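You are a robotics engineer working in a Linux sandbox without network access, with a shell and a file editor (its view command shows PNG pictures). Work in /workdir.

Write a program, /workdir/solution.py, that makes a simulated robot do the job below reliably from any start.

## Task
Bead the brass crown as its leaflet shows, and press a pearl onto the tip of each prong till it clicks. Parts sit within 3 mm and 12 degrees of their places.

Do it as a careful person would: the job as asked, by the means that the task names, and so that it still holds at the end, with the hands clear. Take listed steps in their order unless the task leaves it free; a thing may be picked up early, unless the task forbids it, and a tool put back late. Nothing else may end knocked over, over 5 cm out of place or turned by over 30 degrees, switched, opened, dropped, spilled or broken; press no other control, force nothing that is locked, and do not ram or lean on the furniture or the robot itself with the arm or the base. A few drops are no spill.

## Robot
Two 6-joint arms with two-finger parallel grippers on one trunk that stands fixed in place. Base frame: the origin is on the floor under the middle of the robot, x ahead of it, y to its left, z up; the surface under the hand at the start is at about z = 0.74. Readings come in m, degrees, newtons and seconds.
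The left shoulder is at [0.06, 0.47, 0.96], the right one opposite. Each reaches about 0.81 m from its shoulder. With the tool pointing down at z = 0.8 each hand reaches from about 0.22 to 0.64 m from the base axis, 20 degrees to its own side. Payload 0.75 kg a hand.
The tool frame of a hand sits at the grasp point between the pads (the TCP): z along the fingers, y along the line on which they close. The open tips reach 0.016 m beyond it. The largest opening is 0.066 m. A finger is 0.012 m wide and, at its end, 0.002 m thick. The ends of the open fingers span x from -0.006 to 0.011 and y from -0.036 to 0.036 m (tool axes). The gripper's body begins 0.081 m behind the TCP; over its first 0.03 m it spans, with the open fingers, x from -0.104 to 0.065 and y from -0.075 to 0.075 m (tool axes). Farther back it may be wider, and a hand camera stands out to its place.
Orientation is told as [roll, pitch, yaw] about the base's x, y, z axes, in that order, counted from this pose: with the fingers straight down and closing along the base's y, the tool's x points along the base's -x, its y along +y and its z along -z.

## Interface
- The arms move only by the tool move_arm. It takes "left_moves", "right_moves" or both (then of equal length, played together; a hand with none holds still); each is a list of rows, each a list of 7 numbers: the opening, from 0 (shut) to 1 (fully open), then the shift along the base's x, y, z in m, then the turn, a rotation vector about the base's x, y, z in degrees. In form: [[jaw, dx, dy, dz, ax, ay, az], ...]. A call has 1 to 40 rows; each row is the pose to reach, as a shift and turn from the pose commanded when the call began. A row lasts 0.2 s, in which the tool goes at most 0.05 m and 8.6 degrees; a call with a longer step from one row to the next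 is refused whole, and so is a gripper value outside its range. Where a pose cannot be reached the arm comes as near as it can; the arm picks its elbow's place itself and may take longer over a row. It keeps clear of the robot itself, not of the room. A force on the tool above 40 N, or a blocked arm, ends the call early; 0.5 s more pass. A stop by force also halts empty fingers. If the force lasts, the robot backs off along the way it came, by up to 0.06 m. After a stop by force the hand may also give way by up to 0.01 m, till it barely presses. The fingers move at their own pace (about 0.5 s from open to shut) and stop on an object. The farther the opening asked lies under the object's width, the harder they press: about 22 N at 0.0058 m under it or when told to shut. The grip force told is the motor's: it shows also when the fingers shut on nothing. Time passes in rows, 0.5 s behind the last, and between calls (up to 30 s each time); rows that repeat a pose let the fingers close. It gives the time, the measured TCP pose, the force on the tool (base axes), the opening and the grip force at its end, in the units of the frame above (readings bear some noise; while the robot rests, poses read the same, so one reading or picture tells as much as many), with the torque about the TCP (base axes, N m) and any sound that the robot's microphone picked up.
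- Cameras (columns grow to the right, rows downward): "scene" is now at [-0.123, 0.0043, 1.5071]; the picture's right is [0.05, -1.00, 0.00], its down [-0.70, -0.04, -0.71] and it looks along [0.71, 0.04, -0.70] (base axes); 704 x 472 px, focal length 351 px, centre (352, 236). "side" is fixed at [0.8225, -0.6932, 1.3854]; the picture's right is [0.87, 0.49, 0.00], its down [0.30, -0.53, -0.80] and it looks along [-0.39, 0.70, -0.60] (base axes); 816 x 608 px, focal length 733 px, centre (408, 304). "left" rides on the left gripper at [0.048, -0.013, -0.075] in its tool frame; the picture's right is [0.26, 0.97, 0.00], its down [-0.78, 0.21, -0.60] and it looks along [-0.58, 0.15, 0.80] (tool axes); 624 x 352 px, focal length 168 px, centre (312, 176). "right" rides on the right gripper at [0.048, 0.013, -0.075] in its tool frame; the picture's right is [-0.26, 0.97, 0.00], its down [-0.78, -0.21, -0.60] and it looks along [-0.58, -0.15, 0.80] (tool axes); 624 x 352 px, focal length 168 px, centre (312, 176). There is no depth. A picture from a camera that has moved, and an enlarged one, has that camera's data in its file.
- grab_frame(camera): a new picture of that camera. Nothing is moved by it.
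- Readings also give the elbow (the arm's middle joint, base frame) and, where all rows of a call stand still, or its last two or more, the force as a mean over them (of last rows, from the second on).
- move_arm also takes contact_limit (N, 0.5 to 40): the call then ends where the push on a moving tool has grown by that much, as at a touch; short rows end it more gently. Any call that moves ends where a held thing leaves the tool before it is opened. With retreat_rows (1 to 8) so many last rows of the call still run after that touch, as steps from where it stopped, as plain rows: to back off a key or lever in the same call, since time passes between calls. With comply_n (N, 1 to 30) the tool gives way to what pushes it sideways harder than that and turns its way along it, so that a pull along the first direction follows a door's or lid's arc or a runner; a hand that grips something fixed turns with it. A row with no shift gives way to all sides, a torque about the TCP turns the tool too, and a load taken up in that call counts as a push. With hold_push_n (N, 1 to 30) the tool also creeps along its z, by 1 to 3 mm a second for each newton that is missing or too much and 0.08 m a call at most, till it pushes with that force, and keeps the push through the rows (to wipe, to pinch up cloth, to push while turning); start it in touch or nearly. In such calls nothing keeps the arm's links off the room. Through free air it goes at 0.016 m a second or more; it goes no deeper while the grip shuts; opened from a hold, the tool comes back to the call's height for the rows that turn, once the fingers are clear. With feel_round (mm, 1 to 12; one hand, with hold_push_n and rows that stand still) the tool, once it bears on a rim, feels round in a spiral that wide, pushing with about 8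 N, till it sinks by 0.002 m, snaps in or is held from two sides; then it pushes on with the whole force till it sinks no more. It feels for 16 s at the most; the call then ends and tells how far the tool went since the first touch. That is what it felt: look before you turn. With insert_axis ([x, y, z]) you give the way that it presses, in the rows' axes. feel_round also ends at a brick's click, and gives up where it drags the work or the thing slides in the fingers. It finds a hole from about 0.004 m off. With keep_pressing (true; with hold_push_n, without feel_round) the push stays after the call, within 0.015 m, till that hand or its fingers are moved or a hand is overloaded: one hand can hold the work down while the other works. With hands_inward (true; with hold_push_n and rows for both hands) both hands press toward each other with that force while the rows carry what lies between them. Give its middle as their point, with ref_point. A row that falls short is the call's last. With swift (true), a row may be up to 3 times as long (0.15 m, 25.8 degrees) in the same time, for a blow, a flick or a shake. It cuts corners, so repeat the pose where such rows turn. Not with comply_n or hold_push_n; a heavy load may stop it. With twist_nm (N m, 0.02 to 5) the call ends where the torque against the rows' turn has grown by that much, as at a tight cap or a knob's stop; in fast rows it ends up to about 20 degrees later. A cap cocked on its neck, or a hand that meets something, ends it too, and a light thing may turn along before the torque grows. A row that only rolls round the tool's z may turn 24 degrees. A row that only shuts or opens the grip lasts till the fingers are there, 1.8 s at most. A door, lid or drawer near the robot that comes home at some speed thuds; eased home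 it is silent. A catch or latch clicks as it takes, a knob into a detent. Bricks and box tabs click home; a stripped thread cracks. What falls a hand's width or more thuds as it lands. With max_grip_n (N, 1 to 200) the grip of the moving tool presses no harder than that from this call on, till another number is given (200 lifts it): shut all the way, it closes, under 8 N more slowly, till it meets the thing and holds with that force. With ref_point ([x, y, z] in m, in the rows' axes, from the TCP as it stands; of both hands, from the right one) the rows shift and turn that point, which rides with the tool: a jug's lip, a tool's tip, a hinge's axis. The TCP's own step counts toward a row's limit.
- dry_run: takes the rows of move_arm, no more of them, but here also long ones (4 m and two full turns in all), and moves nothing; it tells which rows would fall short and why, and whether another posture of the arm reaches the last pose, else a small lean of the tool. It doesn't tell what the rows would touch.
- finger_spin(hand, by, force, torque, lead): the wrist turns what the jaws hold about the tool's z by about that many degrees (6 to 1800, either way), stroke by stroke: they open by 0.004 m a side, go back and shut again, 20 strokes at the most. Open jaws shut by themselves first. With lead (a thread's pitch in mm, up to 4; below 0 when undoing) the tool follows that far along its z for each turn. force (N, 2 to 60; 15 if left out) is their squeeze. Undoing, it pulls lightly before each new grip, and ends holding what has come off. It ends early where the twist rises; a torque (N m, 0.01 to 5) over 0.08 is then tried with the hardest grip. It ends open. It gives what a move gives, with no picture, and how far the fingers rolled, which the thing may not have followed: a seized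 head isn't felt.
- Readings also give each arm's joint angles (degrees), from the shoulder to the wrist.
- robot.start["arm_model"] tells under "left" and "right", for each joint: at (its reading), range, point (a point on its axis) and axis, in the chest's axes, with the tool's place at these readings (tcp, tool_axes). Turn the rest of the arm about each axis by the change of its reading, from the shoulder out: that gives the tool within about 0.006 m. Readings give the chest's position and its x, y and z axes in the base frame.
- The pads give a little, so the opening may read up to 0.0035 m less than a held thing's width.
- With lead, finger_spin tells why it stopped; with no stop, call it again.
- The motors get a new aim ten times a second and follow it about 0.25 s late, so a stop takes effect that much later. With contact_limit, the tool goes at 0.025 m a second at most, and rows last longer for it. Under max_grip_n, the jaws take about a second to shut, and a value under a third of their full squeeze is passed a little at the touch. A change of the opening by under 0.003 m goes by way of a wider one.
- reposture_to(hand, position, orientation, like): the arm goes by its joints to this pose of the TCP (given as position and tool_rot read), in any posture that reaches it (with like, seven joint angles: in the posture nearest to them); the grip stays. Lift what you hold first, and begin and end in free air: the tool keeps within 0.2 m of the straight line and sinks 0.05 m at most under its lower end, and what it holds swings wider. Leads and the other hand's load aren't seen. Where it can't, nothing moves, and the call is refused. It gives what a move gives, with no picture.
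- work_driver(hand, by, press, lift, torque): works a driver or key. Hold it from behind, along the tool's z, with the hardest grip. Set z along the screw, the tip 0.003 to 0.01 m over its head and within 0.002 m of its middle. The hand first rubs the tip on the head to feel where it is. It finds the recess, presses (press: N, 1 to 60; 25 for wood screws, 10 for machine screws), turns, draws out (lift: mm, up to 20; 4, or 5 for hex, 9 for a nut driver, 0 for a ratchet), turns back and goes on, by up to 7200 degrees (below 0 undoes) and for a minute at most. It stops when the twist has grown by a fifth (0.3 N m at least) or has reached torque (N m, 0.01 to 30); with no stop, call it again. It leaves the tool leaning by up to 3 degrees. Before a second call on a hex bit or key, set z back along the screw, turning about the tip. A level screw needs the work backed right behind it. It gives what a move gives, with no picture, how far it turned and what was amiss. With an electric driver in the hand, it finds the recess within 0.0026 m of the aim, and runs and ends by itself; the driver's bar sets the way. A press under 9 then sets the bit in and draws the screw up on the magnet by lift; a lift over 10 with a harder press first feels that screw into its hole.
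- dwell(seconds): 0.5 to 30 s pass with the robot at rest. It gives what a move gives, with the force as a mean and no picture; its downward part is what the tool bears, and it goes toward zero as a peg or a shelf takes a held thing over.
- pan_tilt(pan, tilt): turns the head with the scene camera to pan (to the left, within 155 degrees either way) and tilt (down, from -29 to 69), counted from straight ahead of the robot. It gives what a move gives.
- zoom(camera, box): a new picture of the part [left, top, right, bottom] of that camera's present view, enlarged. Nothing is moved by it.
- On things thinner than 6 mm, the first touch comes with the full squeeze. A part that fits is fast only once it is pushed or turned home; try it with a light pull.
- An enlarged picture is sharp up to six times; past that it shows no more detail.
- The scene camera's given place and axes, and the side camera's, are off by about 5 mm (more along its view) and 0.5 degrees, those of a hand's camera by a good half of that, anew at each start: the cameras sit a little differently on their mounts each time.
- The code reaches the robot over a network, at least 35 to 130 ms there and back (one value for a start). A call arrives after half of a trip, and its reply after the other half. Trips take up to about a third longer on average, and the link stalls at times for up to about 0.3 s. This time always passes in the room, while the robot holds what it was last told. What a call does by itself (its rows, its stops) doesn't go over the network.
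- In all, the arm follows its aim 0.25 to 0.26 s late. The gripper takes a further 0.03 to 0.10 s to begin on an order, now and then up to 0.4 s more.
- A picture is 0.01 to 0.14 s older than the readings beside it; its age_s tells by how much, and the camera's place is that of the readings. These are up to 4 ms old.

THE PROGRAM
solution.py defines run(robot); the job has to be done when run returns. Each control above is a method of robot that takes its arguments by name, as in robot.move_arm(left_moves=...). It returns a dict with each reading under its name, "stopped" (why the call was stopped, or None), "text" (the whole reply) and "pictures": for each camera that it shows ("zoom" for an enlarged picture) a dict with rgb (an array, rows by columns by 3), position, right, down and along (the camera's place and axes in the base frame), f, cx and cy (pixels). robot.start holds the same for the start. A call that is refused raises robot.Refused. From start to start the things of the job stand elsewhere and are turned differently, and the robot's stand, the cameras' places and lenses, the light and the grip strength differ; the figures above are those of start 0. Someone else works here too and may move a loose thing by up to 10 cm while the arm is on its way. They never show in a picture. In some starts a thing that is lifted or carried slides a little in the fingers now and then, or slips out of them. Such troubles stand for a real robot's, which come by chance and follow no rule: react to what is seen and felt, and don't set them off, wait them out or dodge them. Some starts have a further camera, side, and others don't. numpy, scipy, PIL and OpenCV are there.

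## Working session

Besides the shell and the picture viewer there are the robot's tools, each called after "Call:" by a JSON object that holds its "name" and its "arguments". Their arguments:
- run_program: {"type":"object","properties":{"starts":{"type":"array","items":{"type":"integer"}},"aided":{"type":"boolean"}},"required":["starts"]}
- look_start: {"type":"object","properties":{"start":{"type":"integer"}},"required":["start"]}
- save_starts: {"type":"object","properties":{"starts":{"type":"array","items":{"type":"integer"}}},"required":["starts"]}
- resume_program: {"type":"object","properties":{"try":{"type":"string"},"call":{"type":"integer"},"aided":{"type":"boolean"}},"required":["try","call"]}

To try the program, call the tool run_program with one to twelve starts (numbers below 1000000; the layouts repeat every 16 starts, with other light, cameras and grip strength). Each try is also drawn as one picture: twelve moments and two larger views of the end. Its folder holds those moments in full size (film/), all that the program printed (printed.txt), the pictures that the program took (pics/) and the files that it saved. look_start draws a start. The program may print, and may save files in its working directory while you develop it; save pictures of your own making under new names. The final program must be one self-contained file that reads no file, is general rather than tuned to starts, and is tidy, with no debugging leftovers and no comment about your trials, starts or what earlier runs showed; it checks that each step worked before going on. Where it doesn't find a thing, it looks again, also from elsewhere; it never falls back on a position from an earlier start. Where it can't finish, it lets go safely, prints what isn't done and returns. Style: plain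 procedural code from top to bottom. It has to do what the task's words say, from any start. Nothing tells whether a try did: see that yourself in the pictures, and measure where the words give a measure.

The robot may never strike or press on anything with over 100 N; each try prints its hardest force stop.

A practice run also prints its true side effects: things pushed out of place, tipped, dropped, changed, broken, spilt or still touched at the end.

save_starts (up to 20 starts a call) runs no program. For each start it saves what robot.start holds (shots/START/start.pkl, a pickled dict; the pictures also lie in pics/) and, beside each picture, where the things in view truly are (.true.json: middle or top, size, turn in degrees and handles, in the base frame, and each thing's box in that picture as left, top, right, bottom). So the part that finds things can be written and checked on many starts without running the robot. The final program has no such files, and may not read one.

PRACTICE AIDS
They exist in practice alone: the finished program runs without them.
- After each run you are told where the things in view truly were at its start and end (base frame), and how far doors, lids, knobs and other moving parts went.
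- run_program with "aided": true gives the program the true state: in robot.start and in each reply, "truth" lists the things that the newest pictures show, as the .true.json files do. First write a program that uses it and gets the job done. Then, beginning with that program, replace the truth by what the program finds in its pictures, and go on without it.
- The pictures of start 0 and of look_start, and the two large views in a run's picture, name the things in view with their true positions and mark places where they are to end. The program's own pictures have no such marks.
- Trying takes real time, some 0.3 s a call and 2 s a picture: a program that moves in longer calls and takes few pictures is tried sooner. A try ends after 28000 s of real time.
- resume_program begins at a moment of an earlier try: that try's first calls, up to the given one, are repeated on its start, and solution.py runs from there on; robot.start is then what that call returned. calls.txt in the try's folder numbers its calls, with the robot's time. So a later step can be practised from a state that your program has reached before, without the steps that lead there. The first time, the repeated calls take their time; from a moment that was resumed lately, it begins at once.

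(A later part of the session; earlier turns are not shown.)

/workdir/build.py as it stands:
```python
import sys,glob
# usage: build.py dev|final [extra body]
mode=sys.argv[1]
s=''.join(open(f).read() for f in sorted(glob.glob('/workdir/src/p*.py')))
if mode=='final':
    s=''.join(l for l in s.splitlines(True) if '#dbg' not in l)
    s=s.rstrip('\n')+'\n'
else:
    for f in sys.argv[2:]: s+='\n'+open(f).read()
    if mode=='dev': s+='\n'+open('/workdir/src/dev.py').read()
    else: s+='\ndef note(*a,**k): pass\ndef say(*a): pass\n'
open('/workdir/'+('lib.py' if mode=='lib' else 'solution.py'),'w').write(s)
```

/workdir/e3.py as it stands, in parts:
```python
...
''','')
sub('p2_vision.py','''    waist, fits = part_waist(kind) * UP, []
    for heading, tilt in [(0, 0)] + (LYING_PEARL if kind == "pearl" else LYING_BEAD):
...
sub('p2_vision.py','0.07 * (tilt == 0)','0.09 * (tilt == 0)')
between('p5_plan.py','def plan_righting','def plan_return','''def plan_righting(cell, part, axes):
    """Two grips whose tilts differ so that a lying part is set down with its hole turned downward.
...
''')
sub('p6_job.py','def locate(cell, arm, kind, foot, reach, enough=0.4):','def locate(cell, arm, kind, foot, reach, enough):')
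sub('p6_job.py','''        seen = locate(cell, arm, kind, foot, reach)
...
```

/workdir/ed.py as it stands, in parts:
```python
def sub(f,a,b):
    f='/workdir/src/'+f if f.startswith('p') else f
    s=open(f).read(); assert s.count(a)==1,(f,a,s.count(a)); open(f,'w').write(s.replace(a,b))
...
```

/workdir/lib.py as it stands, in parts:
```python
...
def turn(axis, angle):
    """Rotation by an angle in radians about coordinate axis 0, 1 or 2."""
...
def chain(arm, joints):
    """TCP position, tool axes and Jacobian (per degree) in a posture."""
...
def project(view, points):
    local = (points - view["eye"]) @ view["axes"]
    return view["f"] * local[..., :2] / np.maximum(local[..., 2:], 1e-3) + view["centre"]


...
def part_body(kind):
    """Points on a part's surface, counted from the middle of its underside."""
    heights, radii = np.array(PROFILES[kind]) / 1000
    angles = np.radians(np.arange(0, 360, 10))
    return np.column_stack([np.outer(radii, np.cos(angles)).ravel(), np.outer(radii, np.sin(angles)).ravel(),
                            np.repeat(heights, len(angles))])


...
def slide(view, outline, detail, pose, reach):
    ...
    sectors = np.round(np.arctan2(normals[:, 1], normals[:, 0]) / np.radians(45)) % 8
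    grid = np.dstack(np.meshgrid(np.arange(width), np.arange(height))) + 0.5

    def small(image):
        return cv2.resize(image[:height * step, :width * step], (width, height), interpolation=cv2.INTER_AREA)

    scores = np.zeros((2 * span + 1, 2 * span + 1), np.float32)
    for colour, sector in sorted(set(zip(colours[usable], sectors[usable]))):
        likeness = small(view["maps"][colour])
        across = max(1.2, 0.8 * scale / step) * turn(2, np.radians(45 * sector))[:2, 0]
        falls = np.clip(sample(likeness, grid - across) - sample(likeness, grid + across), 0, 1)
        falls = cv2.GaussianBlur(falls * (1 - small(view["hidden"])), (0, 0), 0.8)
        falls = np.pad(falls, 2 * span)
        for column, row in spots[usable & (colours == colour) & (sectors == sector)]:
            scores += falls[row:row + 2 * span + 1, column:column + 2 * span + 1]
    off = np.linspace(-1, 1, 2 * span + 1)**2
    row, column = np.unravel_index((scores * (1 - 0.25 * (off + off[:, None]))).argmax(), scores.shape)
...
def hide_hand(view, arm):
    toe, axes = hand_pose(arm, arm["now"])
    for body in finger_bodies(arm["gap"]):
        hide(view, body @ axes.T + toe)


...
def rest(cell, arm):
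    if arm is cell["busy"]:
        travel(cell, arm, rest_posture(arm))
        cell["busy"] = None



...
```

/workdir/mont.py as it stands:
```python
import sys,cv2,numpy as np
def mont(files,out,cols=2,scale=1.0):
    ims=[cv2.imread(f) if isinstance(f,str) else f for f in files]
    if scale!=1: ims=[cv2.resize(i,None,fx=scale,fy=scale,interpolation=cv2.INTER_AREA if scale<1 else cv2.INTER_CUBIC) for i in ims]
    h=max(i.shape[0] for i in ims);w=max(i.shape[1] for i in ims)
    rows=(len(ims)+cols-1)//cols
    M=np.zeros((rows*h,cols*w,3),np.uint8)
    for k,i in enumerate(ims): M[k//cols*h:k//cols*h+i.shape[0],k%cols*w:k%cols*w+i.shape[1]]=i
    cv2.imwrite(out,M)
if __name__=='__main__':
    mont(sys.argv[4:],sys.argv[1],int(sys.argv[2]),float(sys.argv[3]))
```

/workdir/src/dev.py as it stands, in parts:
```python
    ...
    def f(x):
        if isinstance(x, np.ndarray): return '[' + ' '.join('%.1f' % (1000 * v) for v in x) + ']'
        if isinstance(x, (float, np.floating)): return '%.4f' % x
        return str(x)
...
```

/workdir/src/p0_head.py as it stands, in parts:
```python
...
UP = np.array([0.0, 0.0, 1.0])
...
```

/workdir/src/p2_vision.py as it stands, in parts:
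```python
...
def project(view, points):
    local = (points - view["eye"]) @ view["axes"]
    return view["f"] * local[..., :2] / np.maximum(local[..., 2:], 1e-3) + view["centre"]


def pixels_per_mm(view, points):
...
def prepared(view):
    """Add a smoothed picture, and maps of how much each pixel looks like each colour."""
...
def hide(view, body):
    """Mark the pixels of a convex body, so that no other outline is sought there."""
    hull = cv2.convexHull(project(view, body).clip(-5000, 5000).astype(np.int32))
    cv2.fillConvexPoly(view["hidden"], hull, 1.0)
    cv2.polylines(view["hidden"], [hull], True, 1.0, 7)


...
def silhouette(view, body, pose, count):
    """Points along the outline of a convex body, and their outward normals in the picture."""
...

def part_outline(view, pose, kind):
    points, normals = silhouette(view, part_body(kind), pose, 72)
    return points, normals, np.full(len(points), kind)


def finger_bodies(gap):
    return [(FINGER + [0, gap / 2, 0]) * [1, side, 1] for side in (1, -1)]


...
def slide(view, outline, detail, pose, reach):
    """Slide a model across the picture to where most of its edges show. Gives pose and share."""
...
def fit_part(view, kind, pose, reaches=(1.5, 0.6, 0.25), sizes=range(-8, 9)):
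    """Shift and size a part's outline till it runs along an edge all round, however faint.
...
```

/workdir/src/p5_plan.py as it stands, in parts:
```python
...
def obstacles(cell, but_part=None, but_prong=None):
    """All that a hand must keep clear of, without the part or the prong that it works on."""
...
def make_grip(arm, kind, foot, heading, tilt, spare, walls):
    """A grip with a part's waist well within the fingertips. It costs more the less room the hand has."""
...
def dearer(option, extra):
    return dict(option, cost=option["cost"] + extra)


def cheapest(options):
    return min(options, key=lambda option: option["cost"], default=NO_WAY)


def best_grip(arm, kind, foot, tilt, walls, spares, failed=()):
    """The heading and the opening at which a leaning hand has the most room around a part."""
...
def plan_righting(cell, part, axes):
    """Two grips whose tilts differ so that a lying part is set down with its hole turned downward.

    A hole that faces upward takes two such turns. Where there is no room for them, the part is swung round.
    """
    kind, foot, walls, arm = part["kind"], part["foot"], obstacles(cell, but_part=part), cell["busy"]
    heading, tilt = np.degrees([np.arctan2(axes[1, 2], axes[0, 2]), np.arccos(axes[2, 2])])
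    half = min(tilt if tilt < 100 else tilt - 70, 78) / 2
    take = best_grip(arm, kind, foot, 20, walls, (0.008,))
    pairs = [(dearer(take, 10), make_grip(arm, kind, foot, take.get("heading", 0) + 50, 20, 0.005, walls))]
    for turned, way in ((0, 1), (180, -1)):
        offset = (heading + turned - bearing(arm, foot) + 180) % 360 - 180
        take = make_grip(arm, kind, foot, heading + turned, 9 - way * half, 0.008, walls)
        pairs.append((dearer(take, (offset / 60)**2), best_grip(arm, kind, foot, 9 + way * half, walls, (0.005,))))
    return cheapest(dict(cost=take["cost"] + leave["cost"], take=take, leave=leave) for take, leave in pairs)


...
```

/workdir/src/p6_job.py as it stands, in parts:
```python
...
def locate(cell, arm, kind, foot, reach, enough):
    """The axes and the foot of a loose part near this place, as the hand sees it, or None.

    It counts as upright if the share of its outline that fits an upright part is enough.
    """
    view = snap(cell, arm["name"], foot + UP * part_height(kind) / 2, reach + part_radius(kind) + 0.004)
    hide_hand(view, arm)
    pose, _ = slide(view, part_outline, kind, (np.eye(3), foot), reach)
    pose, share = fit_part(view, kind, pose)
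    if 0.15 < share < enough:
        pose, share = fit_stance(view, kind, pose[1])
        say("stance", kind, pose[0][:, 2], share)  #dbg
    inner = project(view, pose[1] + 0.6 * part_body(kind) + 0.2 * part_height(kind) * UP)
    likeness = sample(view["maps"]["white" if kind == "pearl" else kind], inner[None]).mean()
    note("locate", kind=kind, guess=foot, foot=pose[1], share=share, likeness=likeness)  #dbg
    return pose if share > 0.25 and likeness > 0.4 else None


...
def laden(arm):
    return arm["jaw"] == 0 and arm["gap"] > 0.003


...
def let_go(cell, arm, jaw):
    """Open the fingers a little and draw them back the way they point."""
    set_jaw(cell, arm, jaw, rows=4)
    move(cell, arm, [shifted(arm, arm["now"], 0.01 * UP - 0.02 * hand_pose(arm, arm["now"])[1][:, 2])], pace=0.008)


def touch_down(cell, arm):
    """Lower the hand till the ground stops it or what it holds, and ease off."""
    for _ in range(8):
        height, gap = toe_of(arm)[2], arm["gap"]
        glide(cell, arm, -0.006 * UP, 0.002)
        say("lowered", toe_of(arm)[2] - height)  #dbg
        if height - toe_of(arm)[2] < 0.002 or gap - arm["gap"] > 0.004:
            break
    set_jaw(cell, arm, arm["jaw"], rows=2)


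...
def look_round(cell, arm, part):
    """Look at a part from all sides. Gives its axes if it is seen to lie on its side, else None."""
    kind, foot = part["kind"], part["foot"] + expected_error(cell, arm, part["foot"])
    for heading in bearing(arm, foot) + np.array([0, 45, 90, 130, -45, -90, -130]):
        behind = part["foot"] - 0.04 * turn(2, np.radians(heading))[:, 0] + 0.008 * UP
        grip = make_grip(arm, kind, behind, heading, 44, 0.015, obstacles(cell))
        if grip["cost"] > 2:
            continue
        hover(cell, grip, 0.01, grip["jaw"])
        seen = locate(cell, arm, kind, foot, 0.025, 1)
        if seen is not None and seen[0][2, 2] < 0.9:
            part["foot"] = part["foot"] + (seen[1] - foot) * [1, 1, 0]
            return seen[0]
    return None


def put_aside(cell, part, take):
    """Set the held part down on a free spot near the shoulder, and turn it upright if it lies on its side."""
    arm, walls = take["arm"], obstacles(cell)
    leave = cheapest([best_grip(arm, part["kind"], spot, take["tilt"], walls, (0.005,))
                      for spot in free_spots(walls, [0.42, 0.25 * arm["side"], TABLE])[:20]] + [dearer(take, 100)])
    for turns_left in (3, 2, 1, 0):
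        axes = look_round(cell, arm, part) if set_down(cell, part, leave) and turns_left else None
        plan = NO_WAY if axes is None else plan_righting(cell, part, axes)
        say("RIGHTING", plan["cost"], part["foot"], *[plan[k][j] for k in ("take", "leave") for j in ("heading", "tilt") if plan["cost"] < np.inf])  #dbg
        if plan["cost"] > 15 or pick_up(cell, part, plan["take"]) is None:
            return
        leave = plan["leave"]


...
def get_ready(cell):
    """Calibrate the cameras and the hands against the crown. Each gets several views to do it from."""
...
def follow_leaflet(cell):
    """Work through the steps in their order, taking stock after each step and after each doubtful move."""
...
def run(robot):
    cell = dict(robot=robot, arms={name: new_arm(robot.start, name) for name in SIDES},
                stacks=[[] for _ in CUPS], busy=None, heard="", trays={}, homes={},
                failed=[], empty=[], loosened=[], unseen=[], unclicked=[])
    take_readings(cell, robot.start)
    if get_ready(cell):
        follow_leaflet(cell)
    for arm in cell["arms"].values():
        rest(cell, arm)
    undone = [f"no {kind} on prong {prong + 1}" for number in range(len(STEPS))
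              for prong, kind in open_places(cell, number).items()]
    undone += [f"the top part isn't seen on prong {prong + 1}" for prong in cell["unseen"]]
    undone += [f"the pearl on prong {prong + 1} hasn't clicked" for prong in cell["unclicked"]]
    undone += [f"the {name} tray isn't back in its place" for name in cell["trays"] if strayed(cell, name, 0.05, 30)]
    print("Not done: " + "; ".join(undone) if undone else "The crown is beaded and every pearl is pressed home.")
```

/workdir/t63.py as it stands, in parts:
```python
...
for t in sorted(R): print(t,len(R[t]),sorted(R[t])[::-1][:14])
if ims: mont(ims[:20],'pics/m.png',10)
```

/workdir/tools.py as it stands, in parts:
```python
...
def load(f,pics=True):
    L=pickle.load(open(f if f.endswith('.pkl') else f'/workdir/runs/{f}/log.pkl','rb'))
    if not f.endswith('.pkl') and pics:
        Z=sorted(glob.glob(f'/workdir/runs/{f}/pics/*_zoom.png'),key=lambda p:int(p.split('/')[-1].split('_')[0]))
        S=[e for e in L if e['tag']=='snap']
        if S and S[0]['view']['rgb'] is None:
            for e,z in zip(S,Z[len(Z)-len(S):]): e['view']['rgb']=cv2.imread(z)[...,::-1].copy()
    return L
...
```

```bash
cd /workdir && for s in 258 213 236 91; do echo == $s; grep -E " before \[| after |REFUSED|stopped|drift" runs/069_start$s/say.txt | sed -E 's/(before|after) \[[-0-9. ]+\] gap [0-9.]+/\1/; s/ yaw.*//' | cut -c1-100 | paste -sd' '; done; for a in "236 128 160" "236 276 290" "91 250 275"; do set -- $a; echo; awk -v a=$2 -v b=$3 '$1>=a && $1<=b' runs/069_start$1/say.txt | cut -c1-90; done
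```

```text
== 258
  45 before [0.364, -0.22, 0.762] tilt 77   89 after [0.412, -0.255, 0.747] tilt 0  116 before [0.363, 0.22, 0.764] tilt 90  153 after None tilt None  189 before None tilt None  224 after None tilt None  265 before None tilt None  327 after None tilt None
== 213
  59 before [0.366, -0.222, 0.762] tilt 139  119 after [0.418, -0.238, 0.747] tilt 0  146 before [0.388, 0.214, 0.764] tilt 91  188 after [0.44, 0.252, 0.749] tilt 180  212 before [0.398, 0.221, 0.763] tilt 91  276 after [0.409, 0.279, 0.747] tilt 0  301 before [0.365, -0.217, 0.762] tilt 50  314 after [0.446, -0.285, 0.747] tilt 50
== 236
  43 before [0.39, -0.218, 0.762] tilt 50   81 after [0.4, -0.251, 0.747] tilt 0  104 before [0.391, 0.2, 0.765] tilt 90  155 after [0.433, 0.225, 0.749] tilt 90  182 before [0.394, 0.2, 0.765] tilt 88  223 after [0.427, 0.258, 0.747] tilt 180  267 before [0.347, -0.215, 0.761] tilt 138  284 after [0.427, -0.322, 0.747] tilt 138
== 91
  62 before [0.373, -0.21, 0.76] tilt 138  126 after [0.42, -0.235, 0.747] tilt 0  151 before [0.368, 0.228, 0.763] tilt 92  215 after [0.418, 0.255, 0.749] tilt 0  240 before [0.37, 0.224, 0.764] tilt 91  258 after [0.454, 0.287, 0.748] tilt 90  304 before [0.374, -0.206, 0.761] tilt 137  353 after [0.462, -0.27, 0.747] tilt 0

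 128 stance red [707.1 707.1 0.0] 0.5900
 128 RIGHTING 1.6891 [422.1 235.0 740.0] 45.0000 -30.0000 -32.9800 48.0000
 130 stance red [707.1 707.1 0.0] 0.4807
 130 see red [-1.8 6.5 -36.9]
 132 stance red [707.1 707.1 0.0] 0.4547
 132 see red [1.4 -1.5 -20.3]
 134 stance red [-469.8 -813.8 342.0] 0.3163
 134 see red [-0.1 -0.4 -4.8]
 138 before grip [-0.3 -0.2 -4.6]
 139 stance red [-469.8 -813.8 342.0] 0.3138
 139 see red [-0.3 -0.3 -4.9]
 143 before grip [-0.3 -0.3 -4.9]
 144 stance red [-469.8 -813.8 342.0] 0.3201
 144 see red [-0.3 -0.3 -4.9]
 148 before grip [-0.4 -0.3 -4.9]
 149 stance red [-469.8 -813.8 342.0] 0.3220
 149 see red [-0.4 -0.3 -5.2]
 153 before grip [-0.4 -0.2 -5.2]
 155 after [-122.0 235.7 208.8] gap 0.0346 [0.433, 0.225, 0.749] tilt 90 yaw 137.0000 [0.7
 157 see green [-5.7 -0.0 -31.3]
 159 see green [-1.1 -0.5 -21.8]

 276 stance pearl [198.3 -739.9 -642.8] 0.4788
 276 RIGHTING 1.8276 [419.1 -310.9 740.0] 105.0000 39.0000 23.8868 -21.0000
 278 see pearl [-4.1 2.0 -31.0]
 280 see pearl [-1.3 -1.7 -21.6]
 284 after [-120.2 -159.8 208.0] gap 0.0315 [0.427, -0.322, 0.747] tilt 138 yaw 41.0000 [0
 284 end

 250 stance green [866.0 500.0 0.0] 0.5094
 250 RIGHTING 2.1408 [462.5 274.1 740.0] 30.0000 -30.0000 -25.9545 48.0000
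 252 stance green [907.7 243.2 342.0] 0.4124
 252 see green [9.1 -6.2 -29.4]
 254 stance green [965.9 258.8 0.0] 0.3632
 254 see green [1.7 -0.9 -21.4]
 256 stance green [0.0 0.0 1000.0] 0.2468
 258 after [-163.0 197.7 209.1] gap 0.0315 [0.454, 0.287, 0.748] tilt 90 yaw 110.0000 [0.7
 260 see pearl [-1.8 2.6 -31.7]
 262 see pearl [-0.2 1.3 -22.6]
 264 see pearl [-0.4 0.7 -1.4]
 267 before grip [0.9 0.3 -0.2]
 268 gap 0.0137
 271 lowered -0.0085
 272 lowered -0.0054
 273 lowered -0.0002
```

```bash
cd /workdir && cat > t64.py <<'E'
from tools import *
import sys
ims=[]
for a in sys.argv[1:]:
    r,*ns=a.split(':'); L=load(r)
    for i,e in enumerate(L):
        if e['tag']=='snap' and str(e['n']) in ns:
            im=e['view']['rgb'][...,::-1].copy(); lo=[x for x in L[i:i+4] if x['tag']=='locate']
            if lo:
                lo=lo[0]; cv2.polylines(im,[cv2.convexHull(project(e['view'],part_body(lo['kind'])+lo['foot']).astype(np.int32))],True,(255,0,255),1)
                cv2.putText(im,'%s %d %.2f %.2f'%(r[4:],e['n'],lo['share'],lo['likeness']),(5,22),0,0.7,(0,0,255),2)
            ims.append(im)
mont(ims,'pics/m.png',3,0.7)
E
python3 t64.py 069_start236:134:282 069_start91:256 069_start213:308:310:312; awk '$1>=300' runs/069_start213/say.txt | cut -c1-80
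```

```text
 300 gap 0.0133
 301 before [-17.1 -9.1 16.0] gap 0.0133 [0.365, -0.217, 0.762] tilt 50 yaw 67.0
 303 lowered -0.0065
 304 lowered -0.0046
 305 lowered -0.0003
 310 stance pearl [0.0 0.0 1000.0] 0.5598
 312 stance pearl [0.0 0.0 1000.0] 0.5470
 312 RIGHTING inf [450.0 -280.0 740.0]
 314 after [-149.7 -190.3 208.9] gap 0.0453 [0.446, -0.285, 0.747] tilt 50 yaw 5
 314 end
```

View /workdir/pics/m.png

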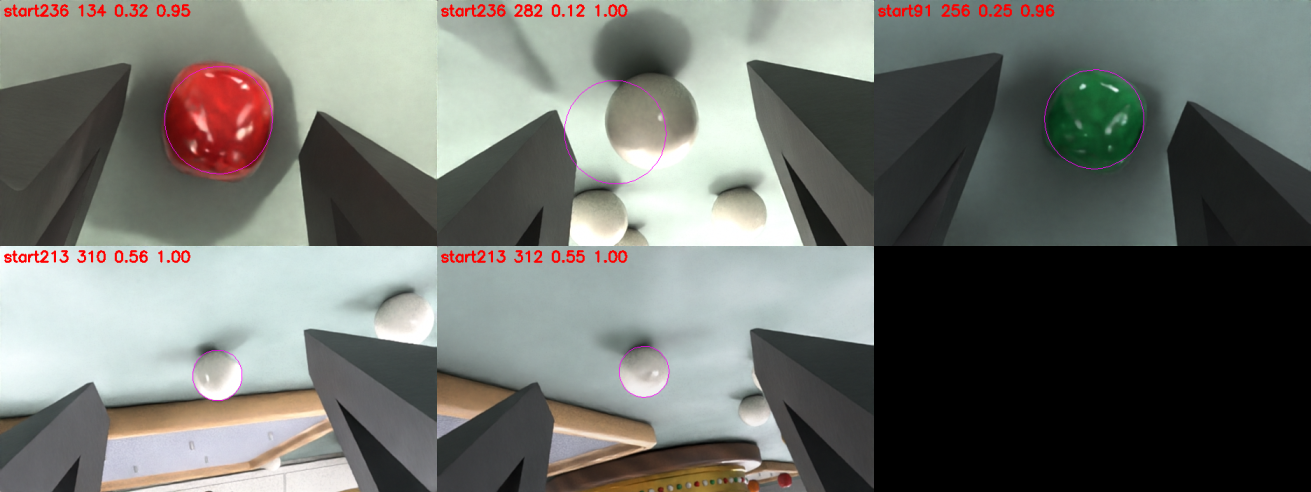

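View /workdir/runs/069_start258/film.png

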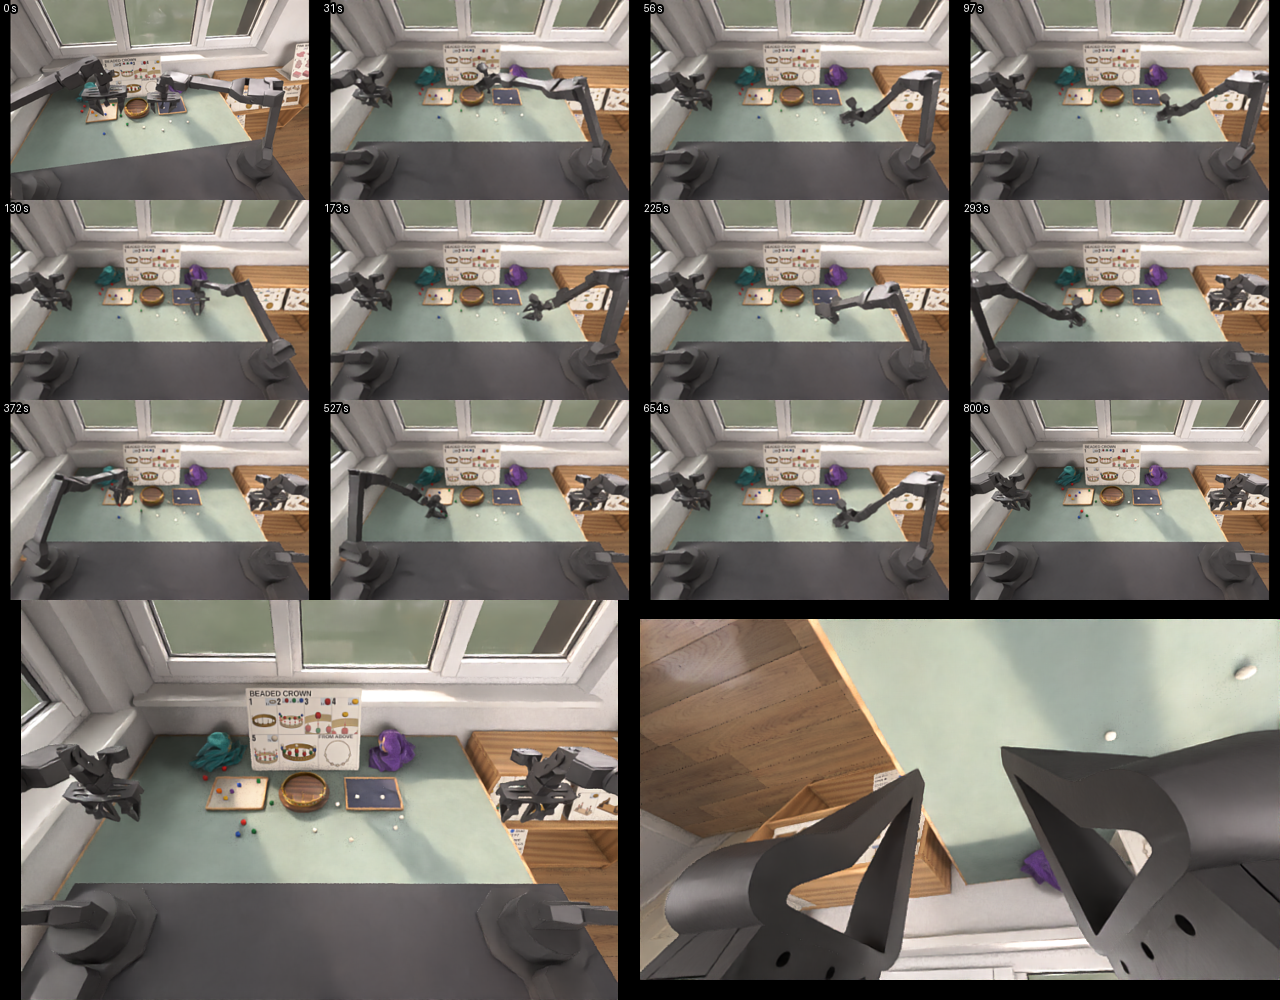

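```bash
cd /workdir && cat > e4.py <<'E'
from ed import *
sub('p2_vision.py','''    }
    return view
''','''    }
    view["maps"]["shaded pearl"] = -view["maps"]["pearl"]
    return view
''')
sub('p2_vision.py','''def part_outline(view, pose, kind):
    points, normals = silhouette(view, part_body(kind), pose, 72)
    return points, normals, np.full(len(points), kind)
''','''def part_outline(view, pose, looks):
    kind, colour = looks
    points, normals = silhouette(view, part_body(kind), pose, 72)
    return points, normals, np.full(len(points), colour)
''')
sub('p6_job.py','''    pose, _ = slide(view, part_outline, kind, (np.eye(3), foot), reach)
    pose, share = fit_part(view, kind, pose)
''','''    guesses = [(np.eye(3), foot)]
    for colour in ("pearl", "shaded pearl") if kind == "pearl" else (kind,):
        guesses.append(slide(view, part_outline, (kind, colour), guesses[0], reach)[0])
    pose, share = max((fit_part(view, kind, guess) for guess in guesses), key=lambda fitted: fitted[1])
''')
sub('p5_plan.py','''    for turned, way in ((0, 1), (180, -1)):
''','''    for turned, way in [(0, 1), (180, -1)] + [(0, -1)] * int(kind != "pearl" and tilt > 80):
''')
sub('p5_plan.py','''        pairs.append((dearer(take, (offset / 60)**2), best_grip(arm, kind, foot, 9 + way * half, walls, (0.005,))))
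''','''        leave = best_grip(arm, kind, foot, 9 + way * half, walls, (0.005,))
        pairs.append((dearer(take, (offset / 60)**2 + 4 * (way > 0 and kind != "pearl")), leave))
''')
sub('p6_job.py','''        behind = part["foot"] - 0.04 * turn(2, np.radians(heading))[:, 0] + 0.008 * UP
        grip = make_grip(arm, kind, behind, heading, 44, 0.015, obstacles(cell))
        if grip["cost"] > 2:
''','''        behind = part["foot"] - 0.04 * turn(2, np.radians(heading))[:, 0]
        grip = cheapest(make_grip(arm, kind, behind + height * UP, heading, 44, 0.015, obstacles(cell))
                        for height in (0.008, 0.016, 0.024))
        if grip["cost"] > 2:
''')
sub('p6_job.py','''    """Set the held part down on a free spot near the shoulder, and turn it upright if it lies on its side."""
    arm, walls = take["arm"], obstacles(cell)
    leave = cheapest([best_grip(arm, part["kind"], spot, take["tilt"], walls, (0.005,))
''','''    """Set the held part down on a free spot, facing a new way, and turn it upright if it lies on its side."""
    arm, walls, old = take["arm"], obstacles(cell), take["heading"] + np.array([-40, -20, 0, 20])
    leave = cheapest([best_grip(arm, part["kind"], spot, take["tilt"], walls, (0.005,), old)
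''')
E
python3 e4.py && python3 build.py lib && cat > t65.py <<'E'
from tools import *
import sys
for r in sys.argv[1:]:
    L=load(r); n=0; worst=0
    for e in L:
        if e['tag']=='snap': s=e
        if e['tag']=='locate' and e['kind']=='pearl' and n<45:
            n+=1; kind='pearl'
            view=prepared(dict(s['view'])); a=s['arm']
            if 'bias' in a: hide_hand(view,a)
            else:
                p,ax,_=chain(a,a['now'])
                for b in finger_bodies(a['gap']): hide(view,b@(ax@a['twist']).T+p+ax@a['toe'])
            reach=0.022 if view['f']<900 else 0.008
            g=[(np.eye(3),e['guess'])]
            for c in ('pearl','shaded pearl'): g.append(slide(view,part_outline,(kind,c),g[0],reach)[0])
            F=[fit_part(view,kind,x) for x in g]; b=max(F,key=lambda f:f[1])
            d=1000*np.linalg.norm(b[0][1]-e['foot'])
            worst=max([worst]+[f[1] for f in F if np.linalg.norm(f[0][1]-b[0][1])>0.004])
            if d>0.7: print(r,s['n'],'old %.2f'%e['share'],['%.2f'%f[1] for f in F],'moved %.1f'%d)
    print(r,n,'junk max %.2f'%worst); del L
E
(python3 t65.py 069_start236 066_start213 066_start248 066_start235 > a.txt &  python3 t65.py 066_start271 066_start236 066_start240 066_start266 > b.txt; wait); cat a.txt b.txt
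```

```text
069_start236 276 old 0.48 ['0.27', '0.22', '0.27'] moved 11.7
069_start236 282 old 0.12 ['0.49', '0.12', '0.33'] moved 8.9
069_start236 27 junk max 0.43
066_start213 36 junk max 0.32
066_start248 25 junk max 0.34
066_start235 22 junk max 0.36
066_start271 25 junk max 0.30
066_start236 24 junk max 0.37
066_start240 25 junk max 0.38
066_start266 26 junk max 0.33
```

```bash
cd /workdir && cat > e5.py <<'E'
from ed import *
sub('p6_job.py','''    if get_ready(cell):
        follow_leaflet(cell)
    for arm in cell["arms"].values():
        rest(cell, arm)
    undone''','''    try:
        if get_ready(cell):
            follow_leaflet(cell)
    except robot.Refused as refusal:
        print(f"Stopped, as a call was refused: {refusal}")
    for arm in cell["arms"].values():
        if laden(arm):
            touch_down(cell, arm, 30)
            let_go(cell, arm, 0.4)
        rest(cell, arm)
    undone''')
sub('p6_job.py','''def touch_down(cell, arm):
    """Lower the hand till the ground stops it or what it holds, and ease off."""
    for _ in range(8):''','''def touch_down(cell, arm, steps=8):
    """Lower the hand till the ground stops it or what it holds, and ease off."""
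    for _ in range(steps):''')
E
python3 e5.py && python3 build.py lib && python3 build.py dev && cp -r src src_v8 && rm -rf runs/065_*/pics runs/068_*/pics
```

```text
(no output)
```

Call:
{"name": "run_program", "arguments": {"starts": [258,213,300,301,302,303,304,305], "aided": true}}

```text
start 258: the program ran to its end; ended at 963 s after 542 calls; force stops 0; side effects: none; picture: runs/070_start258/film.png
truly, at the start (base frame, m): blue crown bead middle [0.539, 0.266, 0.753], turned -148.0 degrees; green crown bead middle [0.519, 0.163, 0.747], turned -169.0 degrees; red crown bead middle [0.594, 0.435, 0.749], turned 157.0 degrees; green crown bead middle [0.623, 0.223, 0.754], turned -151.0 degrees; red crown bead middle [0.696, 0.37, 0.749], turned 105.0 degrees; yellow crown bead middle [0.538, 0.328, 0.751], turned -159.0 degrees; red crown bead middle [0.643, 0.429, 0.749], turned 33.0 degrees; green crown bead middle [0.438, 0.118, 0.747], turned 63.0 degrees; blue crown bead middle [0.386, 0.256, 0.747], turned -18.0 degrees; pearl middle [0.423, -0.166, 0.747], turned 80.0 degrees; pearl middle [0.514, -0.069, 0.747], turned -124.0 degrees; pearl middle [0.401, 0.011, 0.747], turned -123.0 degrees; pearl middle [0.365, -0.106, 0.747], turned -79.0 degrees; pearl middle [0.403, -0.28, 0.747], turned -26.0 degrees; pearl middle [0.545, -0.141, 0.753], turned -112.0 degrees; pearl middle [0.544, -0.23, 0.753], turned 58.0 degrees
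truly, at the end (base frame, m): blue crown bead middle [0.56, 0.128, 0.789], turned -163.0 degrees; green crown bead middle [0.523, -0.007, 0.789], turned -164.0 degrees; red crown bead middle [0.503, 0.089, 0.791], turned 121.0 degrees; green crown bead middle [0.527, 0.115, 0.789], turned -125.0 degrees; red crown bead middle [0.501, 0.02, 0.791], turned 53.0 degrees; yellow crown bead middle [0.494, 0.055, 0.821], turned 158.0 degrees; red crown bead middle [0.494, 0.055, 0.806], turned -9.0 degrees; green crown bead middle [0.493, 0.055, 0.789], turned 84.0 degrees; blue crown bead middle [0.555, -0.022, 0.789], turned -59.0 degrees; pearl middle [0.556, -0.022, 0.805], turned 57.0 degrees; pearl middle [0.559, 0.128, 0.805], turned -124.0 degrees; pearl middle [0.523, -0.008, 0.805], turned -132.0 degrees; pearl middle [0.501, 0.02, 0.809], turned -75.0 degrees; pearl middle [0.493, 0.055, 0.835], turned -6.0 degrees; pearl middle [0.526, 0.115, 0.805], turned -112.0 degrees; pearl middle [0.503, 0.089, 0.809], turned 55.0 degrees
  46 SETBACK 1 -0.9974 
 337 SETBACK 2 -0.6498 
The crown is beaded and every pearl is pressed home.
wall 866 cpu 99

start 213: the program ran to its end; ended at 1003 s after 512 calls; force stops 0; side effects: none; picture: runs/070_start213/film.png
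truly, at the start (base frame, m): blue crown bead middle [0.432, 0.099, 0.747], turned 105.0 degrees; green crown bead middle [0.449, -0.008, 0.747], turned 128.0 degrees; red crown bead middle [0.339, 0.136, 0.749], turned -117.0 degrees; green crown bead middle [0.546, 0.389, 0.747], turned 155.0 degrees; red crown bead middle [0.526, 0.256, 0.756], turned 54.0 degrees; yellow crown bead middle [0.446, -0.067, 0.745], turned -52.0 degrees; red crown bead middle [0.598, 0.338, 0.749], turned 74.0 degrees; green crown bead middle [0.439, 0.146, 0.747], turned -96.0 degrees; blue crown bead middle [0.477, 0.357, 0.747], turned -35.0 degrees; pearl middle [0.451, -0.427, 0.747], turned -97.0 degrees; pearl middle [0.525, -0.439, 0.747], turned 62.0 degrees; pearl middle [0.566, -0.431, 0.747], turned 44.0 degrees; pearl middle [0.408, -0.133, 0.747], turned 129.0 degrees; pearl middle [0.349, -0.256, 0.747], turned 147.0 degrees; pearl middle [0.44, -0.186, 0.747], turned -72.0 degrees; pearl middle [0.659, -0.17, 0.747], turned -122.0 degrees
truly, at the end (base frame, m): blue crown bead middle [0.563, -0.12, 0.789], turned 96.0 degrees; green crown bead middle [0.53, -0.108, 0.789], turned 113.0 degrees; red crown bead middle [0.505, -0.083, 0.791], turned -139.0 degrees; green crown bead middle [0.495, -0.049, 0.789], turned 156.0 degrees; red crown bead middle [0.495, -0.049, 0.806], turned 57.0 degrees; yellow crown bead middle [0.495, -0.049, 0.821], turned -50.0 degrees; red crown bead middle [0.501, -0.014, 0.791], turned 43.0 degrees; green crown bead middle [0.522, 0.014, 0.789], turned -97.0 degrees; blue crown bead middle [0.554, 0.03, 0.789], turned -59.0 degrees; pearl middle [0.529, -0.108, 0.805], turned -63.0 degrees; pearl middle [0.494, -0.049, 0.835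], turned 111.0 degrees; pearl middle [0.505, -0.083, 0.809], turned 89.0 degrees; pearl middle [0.554, 0.03, 0.805], turned 151.0 degrees; pearl middle [0.563, -0.12, 0.805], turned 166.0 degrees; pearl middle [0.522, 0.015, 0.805], turned -70.0 degrees; pearl middle [0.501, -0.014, 0.809], turned -109.0 degrees
 251 SETBACK 1 32.6670 loosening
The crown is beaded and every pearl is pressed home.
wall 918 cpu 99

start 300: the program ran to its end; ended at 815 s after 466 calls; force stops 0; side effects: none; picture: runs/070_start300/film.png
truly, at the start (base frame, m): blue crown bead middle [0.624, 0.349, 0.747], turned -92.0 degrees; green crown bead middle [0.686, 0.271, 0.747], turned 170.0 degrees; red crown bead middle [0.518, 0.274, 0.755], turned -63.0 degrees; green crown bead middle [0.421, 0.091, 0.747], turned -33.0 degrees; red crown bead middle [0.428, 0.018, 0.749], turned 119.0 degrees; yellow crown bead middle [0.361, 0.281, 0.745], turned -55.0 degrees; red crown bead middle [0.411, -0.089, 0.749], turned 101.0 degrees; green crown bead middle [0.483, 0.229, 0.747], turned 153.0 degrees; blue crown bead middle [0.573, 0.371, 0.747], turned 28.0 degrees; pearl middle [0.431, -0.224, 0.747], turned -136.0 degrees; pearl middle [0.577, -0.458, 0.747], turned -175.0 degrees; pearl middle [0.689, -0.288, 0.747], turned -176.0 degrees; pearl middle [0.514, -0.326, 0.753], turned 56.0 degrees; pearl middle [0.406, -0.023, 0.747], turned 103.0 degrees; pearl middle [0.621, -0.363, 0.753], turned -73.0 degrees; pearl middle [0.438, -0.266, 0.747], turned -38.0 degrees
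truly, at the end (base frame, m): blue crown bead middle [0.551, -0.124, 0.789], turned -146.0 degrees; green crown bead middle [0.491, -0.046, 0.789], turned 143.0 degrees; red crown bead middle [0.491, -0.046, 0.806], turned -14.0 degrees; green crown bead middle [0.526, 0.014, 0.789], turned -37.0 degrees; red crown bead middle [0.501, -0.012, 0.791], turned 123.0 degrees; yellow crown bead middle [0.491, -0.046, 0.821], turned -76.0 degrees; red crown bead middle [0.497, -0.081, 0.791], turned 90.0 degrees; green crown bead middle [0.518, -0.109, 0.789], turned 76.0 degrees; blue crown bead middle [0.559, 0.025, 0.789], turned -4.0 degrees; pearl middle [0.551, -0.125, 0.805], turned -119.0 degrees; pearl middle [0.491, -0.046, 0.835], turned -131.0 degrees; pearl middle [0.497, -0.081, 0.809], turned -151.0 degrees; pearl middle [0.526, 0.014, 0.805], turned 105.0 degrees; pearl middle [0.559, 0.025, 0.805], turned 111.0 degrees; pearl middle [0.501, -0.012, 0.809], turned -5.0 degrees; pearl middle [0.519, -0.109, 0.805], turned -28.0 degrees
The crown is beaded and every pearl is pressed home.
wall 760 cpu 84

start 301: the program ran to its end; ended at 961 s after 531 calls; force stops 0; side effects: none; picture: runs/070_start301/film.png
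truly, at the start (base frame, m): blue crown bead middle [0.613, 0.332, 0.747], turned 60.0 degrees; green crown bead middle [0.655, 0.369, 0.747], turned -18.0 degrees; red crown bead middle [0.423, 0.092, 0.749], turned 166.0 degrees; green crown bead middle [0.575, 0.337, 0.747], turned 130.0 degrees; red crown bead middle [0.517, 0.159, 0.755], turned 157.0 degrees; yellow crown bead middle [0.462, 0.158, 0.745], turned -13.0 degrees; red crown bead middle [0.551, 0.073, 0.749], turned 29.0 degrees; green crown bead middle [0.619, 0.116, 0.753], turned 63.0 degrees; blue crown bead middle [0.412, -0.171, 0.747], turned -79.0 degrees; pearl middle [0.385, -0.311, 0.747], turned 1.0 degrees; pearl middle [0.527, -0.317, 0.753], turned 124.0 degrees; pearl middle [0.327, -0.226, 0.747], turned -135.0 degrees; pearl middle [0.529, -0.242, 0.753], turned 164.0 degrees; pearl middle [0.412, -0.216, 0.747], turned -128.0 degrees; pearl middle [0.58, -0.463, 0.747], turned -10.0 degrees; pearl middle [0.548, -0.183, 0.753], turned 16.0 degrees
truly, at the end (base frame, m): blue crown bead middle [0.558, 0.026, 0.789], turned 19.0 degrees; green crown bead middle [0.492, -0.047, 0.789], turned -48.0 degrees; red crown bead middle [0.501, -0.013, 0.791], turned 165.0 degrees; green crown bead middle [0.525, 0.013, 0.789], turned 97.0 degrees; red crown bead middle [0.5, -0.082, 0.791], turned 102.0 degrees; yellow crown bead middle [0.493, -0.047, 0.821], turned -56.0 degrees; red crown bead middle [0.493, -0.047, 0.806], turned 56.0 degrees; green crown bead middle [0.522, -0.109, 0.789], turned 73.0 degrees; blue crown bead middle [0.554, -0.123, 0.789], turned -88.0 degrees; pearl middle [0.5, -0.082, 0.809], turned 16.0 degrees; pearl middle [0.558, 0.026, 0.805],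 turned -179.0 degrees; pearl middle [0.522, -0.11, 0.805], turned -138.0 degrees; pearl middle [0.525, 0.013, 0.805], turned -143.0 degrees; pearl middle [0.555, -0.124, 0.805], turned -112.0 degrees; pearl middle [0.492, -0.047, 0.835], turned 35.0 degrees; pearl middle [0.502, -0.013, 0.809], turned 11.0 degrees
 281 SETBACK 1 0.8605 
The crown is beaded and every pearl is pressed home.
wall 829 cpu 92

start 302: the program ran to its end; ended at 761 s after 394 calls; force stops 0; side effects: none; picture: runs/070_start302/film.png
truly, at the start (base frame, m): blue crown bead middle [0.643, 0.429, 0.747], turned 168.0 degrees; green crown bead middle [0.373, 0.272, 0.747], turned 150.0 degrees; red crown bead middle [0.375, -0.03, 0.749], turned -38.0 degrees; green crown bead middle [0.411, 0.049, 0.747], turned -167.0 degrees; red crown bead middle [0.518, 0.332, 0.755], turned -31.0 degrees; yellow crown bead middle [0.421, 0.319, 0.745], turned -103.0 degrees; red crown bead middle [0.583, 0.444, 0.749], turned 64.0 degrees; green crown bead middle [0.464, 0.188, 0.747], turned -6.0 degrees; blue crown bead middle [0.469, 0.445, 0.747], turned 3.0 degrees; pearl middle [0.379, -0.214, 0.747], turned 104.0 degrees; pearl middle [0.385, -0.154, 0.747], turned 168.0 degrees; pearl middle [0.42, -0.135, 0.747], turned -86.0 degrees; pearl middle [0.593, -0.224, 0.753], turned 161.0 degrees; pearl middle [0.468, -0.113, 0.747], turned 8.0 degrees; pearl middle [0.421, -0.207, 0.747], turned 30.0 degrees; pearl middle [0.6, -0.125, 0.753], turned -52.0 degrees
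truly, at the end (base frame, m): blue crown bead middle [0.56, -0.023, 0.789], turned 122.0 degrees; green crown bead middle [0.49, 0.047, 0.789], turned 158.0 degrees; red crown bead middle [0.501, 0.013, 0.791], turned -54.0 degrees; green crown bead middle [0.527, -0.012, 0.789], turned -171.0 degrees; red crown bead middle [0.491, 0.047, 0.806], turned -74.0 degrees; yellow crown bead middle [0.491, 0.047, 0.821], turned -110.0 degrees; red crown bead middle [0.496, 0.082, 0.791], turned 36.0 degrees; green crown bead middle [0.517, 0.111, 0.789], turned -14.0 degrees; blue crown bead middle [0.548, 0.126, 0.789], turned -31.0 degrees; pearl middle [0.314, -0.206, 0.747], turned 151.0 degrees; pearl middle [0.385, -0.154, 0.747], turned 168.0 degrees; pearl middle [0.42, -0.135, 0.747], turned -86.0 degrees; pearl middle [0.49, 0.047, 0.835], turned -170.0 degrees; pearl middle [0.468, -0.113, 0.747], turned 8.0 degrees; pearl middle [0.421, -0.207, 0.747], turned 30.0 degrees; pearl middle [0.6, -0.125, 0.753], turned -52.0 degrees
 275 SETBACK 1 43.6783 loosening
 386 NO CLICK True [-0.5 -1.4 0.6] [0.5 0.0 1.8]
Traceback (most recent call last):
  File "solution.py", line 1821, in run
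    try: _run(_W(robot))
         ~~~~^^^^^^^^^^^
  File "solution.py", line 1778, in run
    follow_leaflet(cell)
    ~~~~~~~~~~~~~~^^^^^^
  File "solution.py", line 1762, in follow_leaflet
    sure = not idle and carry_out(cell, plan)
                        ~~~~~~~~~^^^^^^^^^^^^
  File "solution.py", line 1743, in carry_out
    put_aside(cell, part, plan["take"])
    ~~~~~~~~~^^^^^^^^^^^^^^^^^^^^^^^^^^
  File "solution.py", line 1466, in put_aside
    axes = look_round(cell, arm, part) if set_down(cell, part, leave) and turns_left else None
           ~~~~~~~~~~^^^^^^^^^^^^^^^^^
  File "solution.py", line 1452, in look_round
    hover(cell, grip, 0.01, grip["jaw"])
    ~~~~~^^^^^^^^^^^^^^^^^^^^^^^^^^^^^^^
  File "solution.py", line 1351, in hover
    travel(cell, arm, shifted(arm, grip["joints"], expected_error(cell, arm, grip["foot"]) + height * UP), jaw)
                      ~~~~~~~^^^^^^^^^^^^^^^^^^^^^^^^^^^^^^^^^^^^^^^^^^^^^^^^^^^^^^^^^^^^^^^^^^^^^^^^^^^^
  File "solution.py", line 185, in shifted
    toe, axes = hand_pose(arm, joints)
                ~~~~~~~~~^^^^^^^^^^^^^
  File "solution.py", line 142, in hand_pose
    point, axes, _ = chain(arm, joints + arm["bias"])
                                ~~~~~~~^~~~~~~~~~~~~
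TypeError: unsupported operand type(s) for +: 'NoneType' and 'float'

wall 697 cpu 74

start 303: the program ran to its end; ended at 993 s after 526 calls; force stops 0; side effects: none; picture: runs/070_start303/film.png
truly, at the start (base frame, m): blue crown bead middle [0.627, 0.201, 0.753], turned 136.0 degrees; green crown bead middle [0.634, 0.332, 0.753], turned -152.0 degrees; red crown bead middle [0.392, 0.193, 0.749], turned -83.0 degrees; green crown bead middle [0.645, 0.249, 0.753], turned -6.0 degrees; red crown bead middle [0.446, 0.353, 0.749], turned 90.0 degrees; yellow crown bead middle [0.432, 0.189, 0.745], turned -155.0 degrees; red crown bead middle [0.436, 0.252, 0.749], turned 82.0 degrees; green crown bead middle [0.65, 0.378, 0.747], turned -120.0 degrees; blue crown bead middle [0.474, 0.424, 0.747], turned -93.0 degrees; pearl middle [0.462, -0.068, 0.747], turned 49.0 degrees; pearl middle [0.532, -0.073, 0.747], turned 58.0 degrees; pearl middle [0.39, -0.134, 0.747], turned 98.0 degrees; pearl middle [0.508, -0.191, 0.753], turned -21.0 degrees; pearl middle [0.57, -0.114, 0.753], turned 165.0 degrees; pearl middle [0.4, -0.283, 0.747], turned -171.0 degrees; pearl middle [0.461, -0.339, 0.747], turned -87.0 degrees
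truly, at the end (base frame, m): blue crown bead middle [0.555, -0.024, 0.789], turned 99.0 degrees; green crown bead middle [0.522, -0.01, 0.789], turned -171.0 degrees; red crown bead middle [0.499, 0.017, 0.791], turned -103.0 degrees; green crown bead middle [0.491, 0.052, 0.789], turned -62.0 degrees; red crown bead middle [0.499, 0.086, 0.791], turned 66.0 degrees; yellow crown bead middle [0.491, 0.052, 0.821], turned -161.0 degrees; red crown bead middle [0.491, 0.052, 0.806], turned 69.0 degrees; green crown bead middle [0.523, 0.113, 0.789], turned -84.0 degrees; blue crown bead middle [0.555, 0.126, 0.789], turned -129.0 degrees; pearl middle [0.555, -0.024, 0.805], turned 53.0 degrees; pearl middle [0.5, 0.086, 0.809], turned 45.0 degrees; pearl middle [0.522, -0.01, 0.805], turned 99.0 degrees; pearl middle [0.523, 0.113, 0.805], turned 44.0 degrees; pearl middle [0.556, 0.126, 0.805], turned 153.0 degrees; pearl middle [0.5, 0.017, 0.809], turned -151.0 degrees; pearl middle [0.491, 0.051, 0.835], turned -58.0 degrees
 231 SETBACK 1 33.0824 loosening
 496 SETBACK 1 12.0101 
The crown is beaded and every pearl is pressed home.
wall 868 cpu 107

start 304: the program ran to its end; ended at 1915 s after 1020 calls; force stops 0; side effects: none; picture: runs/070_start304/film.png
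truly, at the start (base frame, m): blue crown bead middle [0.414, 0.231, 0.747], turned -51.0 degrees; green crown bead middle [0.465, 0.237, 0.747], turned 153.0 degrees; red crown bead middle [0.388, 0.153, 0.749], turned 123.0 degrees; green crown bead middle [0.602, 0.353, 0.747], turned 108.0 degrees; red crown bead middle [0.435, -0.115, 0.749], turned -16.0 degrees; yellow crown bead middle [0.458, 0.307, 0.745], turned -120.0 degrees; red crown bead middle [0.577, 0.165, 0.755], turned 46.0 degrees; green crown bead middle [0.661, 0.337, 0.747], turned 171.0 degrees; blue crown bead middle [0.457, 0.076, 0.747], turned 129.0 degrees; pearl middle [0.61, -0.303, 0.753], turned -147.0 degrees; pearl middle [0.528, -0.3, 0.753], turned 169.0 degrees; pearl middle [0.426, -0.294, 0.747], turned 79.0 degrees; pearl middle [0.654, -0.236, 0.753], turned -150.0 degrees; pearl middle [0.438, -0.249, 0.747], turned -5.0 degrees; pearl middle [0.427, -0.159, 0.747], turned 171.0 degrees; pearl middle [0.416, -0.381, 0.747], turned 136.0 degrees
truly, at the end (base frame, m): blue crown bead middle [0.556, 0.025, 0.789], turned -70.0 degrees; green crown bead middle [0.522, -0.112, 0.789], turned 110.0 degrees; red crown bead middle [0.501, -0.015, 0.791], turned 115.0 degrees; green crown bead middle [0.492, -0.049, 0.789], turned 65.0 degrees; red crown bead middle [0.5, -0.084, 0.791], turned -31.0 degrees; yellow crown bead middle [0.491, -0.05, 0.821], turned -175.0 degrees; red crown bead middle [0.492, -0.049, 0.806], turned 14.0 degrees; green crown bead middle [0.524, 0.012, 0.789], turned 136.0 degrees; blue crown bead middle [0.555, -0.125, 0.789], turned 118.0 degrees; pearl middle [0.524, 0.012, 0.805], turned -132.0 degrees; pearl middle [0.557, 0.025, 0.805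], turned -138.0 degrees; pearl middle [0.5, -0.084, 0.809], turned 95.0 degrees; pearl middle [0.5, -0.015, 0.809], turned -92.0 degrees; pearl middle [0.523, -0.111, 0.805], turned 3.0 degrees; pearl middle [0.555, -0.125, 0.805], turned 178.0 degrees; pearl middle [0.492, -0.05, 0.835], turned 165.0 degrees
  20 SETBACK 1 -1.8641 
 218 SETBACK 2 32.6278 loosening
 260 SETBACK 2 35.9767 loosening
 289 SETBACK 2 32.6282 loosening
 325 SETBACK 2 35.8042 loosening
 362 SETBACK 2 32.6302 loosening
 407 SETBACK 2 36.5680 loosening
 448 SETBACK 2 32.7222 loosening
 492 SETBACK 2 35.7947 loosening
 525 SETBACK 2 32.6302 loosening
 576 SETBACK 2 35.9028 loosening
 622 SETBACK 2 32.7145 loosening
 655 SETBACK 2 35.5959 loosening
 754 SETBACK 2 32.2684 loosening
The crown is beaded and every pearl is pressed home.
wall 1979 cpu 325

start 305: the program ran to its end; ended at 935 s after 508 calls; force stops 0; side effects: none; picture: runs/070_start305/film.png
truly, at the start (base frame, m): blue crown bead middle [0.443, 0.0, 0.747], turned -33.0 degrees; green crown bead middle [0.461, 0.233, 0.747], turned -12.0 degrees; red crown bead middle [0.349, -0.014, 0.749], turned 34.0 degrees; green crown bead middle [0.625, 0.233, 0.753], turned 29.0 degrees; red crown bead middle [0.711, 0.217, 0.749], turned -167.0 degrees; yellow crown bead middle [0.405, -0.043, 0.745], turned -97.0 degrees; red crown bead middle [0.351, 0.092, 0.749], turned -162.0 degrees; green crown bead middle [0.489, 0.352, 0.747], turned 40.0 degrees; blue crown bead middle [0.363, 0.281, 0.747], turned 117.0 degrees; pearl middle [0.451, -0.342, 0.747], turned -137.0 degrees; pearl middle [0.404, -0.259, 0.747], turned 87.0 degrees; pearl middle [0.445, -0.045, 0.747], turned 18.0 degrees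; pearl middle [0.515, -0.229, 0.753], turned 89.0 degrees; pearl middle [0.645, -0.41, 0.747], turned 67.0 degrees; pearl middle [0.348, -0.225, 0.747], turned -60.0 degrees; pearl middle [0.547, -0.361, 0.753], turned 21.0 degrees
truly, at the end (base frame, m): blue crown bead middle [0.556, -0.127, 0.789], turned -42.0 degrees; green crown bead middle [0.528, 0.01, 0.789], turned -29.0 degrees; red crown bead middle [0.502, -0.085, 0.791], turned 8.0 degrees; green crown bead middle [0.524, -0.113, 0.789], turned -12.0 degrees; red crown bead middle [0.495, -0.05, 0.806], turned 153.0 degrees; yellow crown bead middle [0.495, -0.05, 0.821], turned -101.0 degrees; red crown bead middle [0.504, -0.016, 0.791], turned -160.0 degrees; green crown bead middle [0.495, -0.051, 0.789], turned 13.0 degrees; blue crown bead middle [0.561, 0.022, 0.789], turned 106.0 degrees; pearl middle [0.502, -0.085, 0.809], turned -118.0 degrees; pearl middle [0.524, -0.113, 0.805], turned 92.0 degrees; pearl middle [0.561, 0.023, 0.805], turned 43.0 degrees; pearl middle [0.528, 0.01, 0.805], turned 147.0 degrees; pearl middle [0.495, -0.05, 0.835], turned 103.0 degrees; pearl middle [0.556, -0.127, 0.805], turned -58.0 degrees; pearl middle [0.504, -0.016, 0.809], turned -2.0 degrees
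 365 NO CLICK True [-0.5 -0.1 0.7] [-0.5 -0.7 2.0]
 388 RIGHTING inf [415.0 350.0 740.0]
 388 SETBACK 1 2.1555 
The crown is beaded and every pearl is pressed home.
wall 875 cpu 113
```

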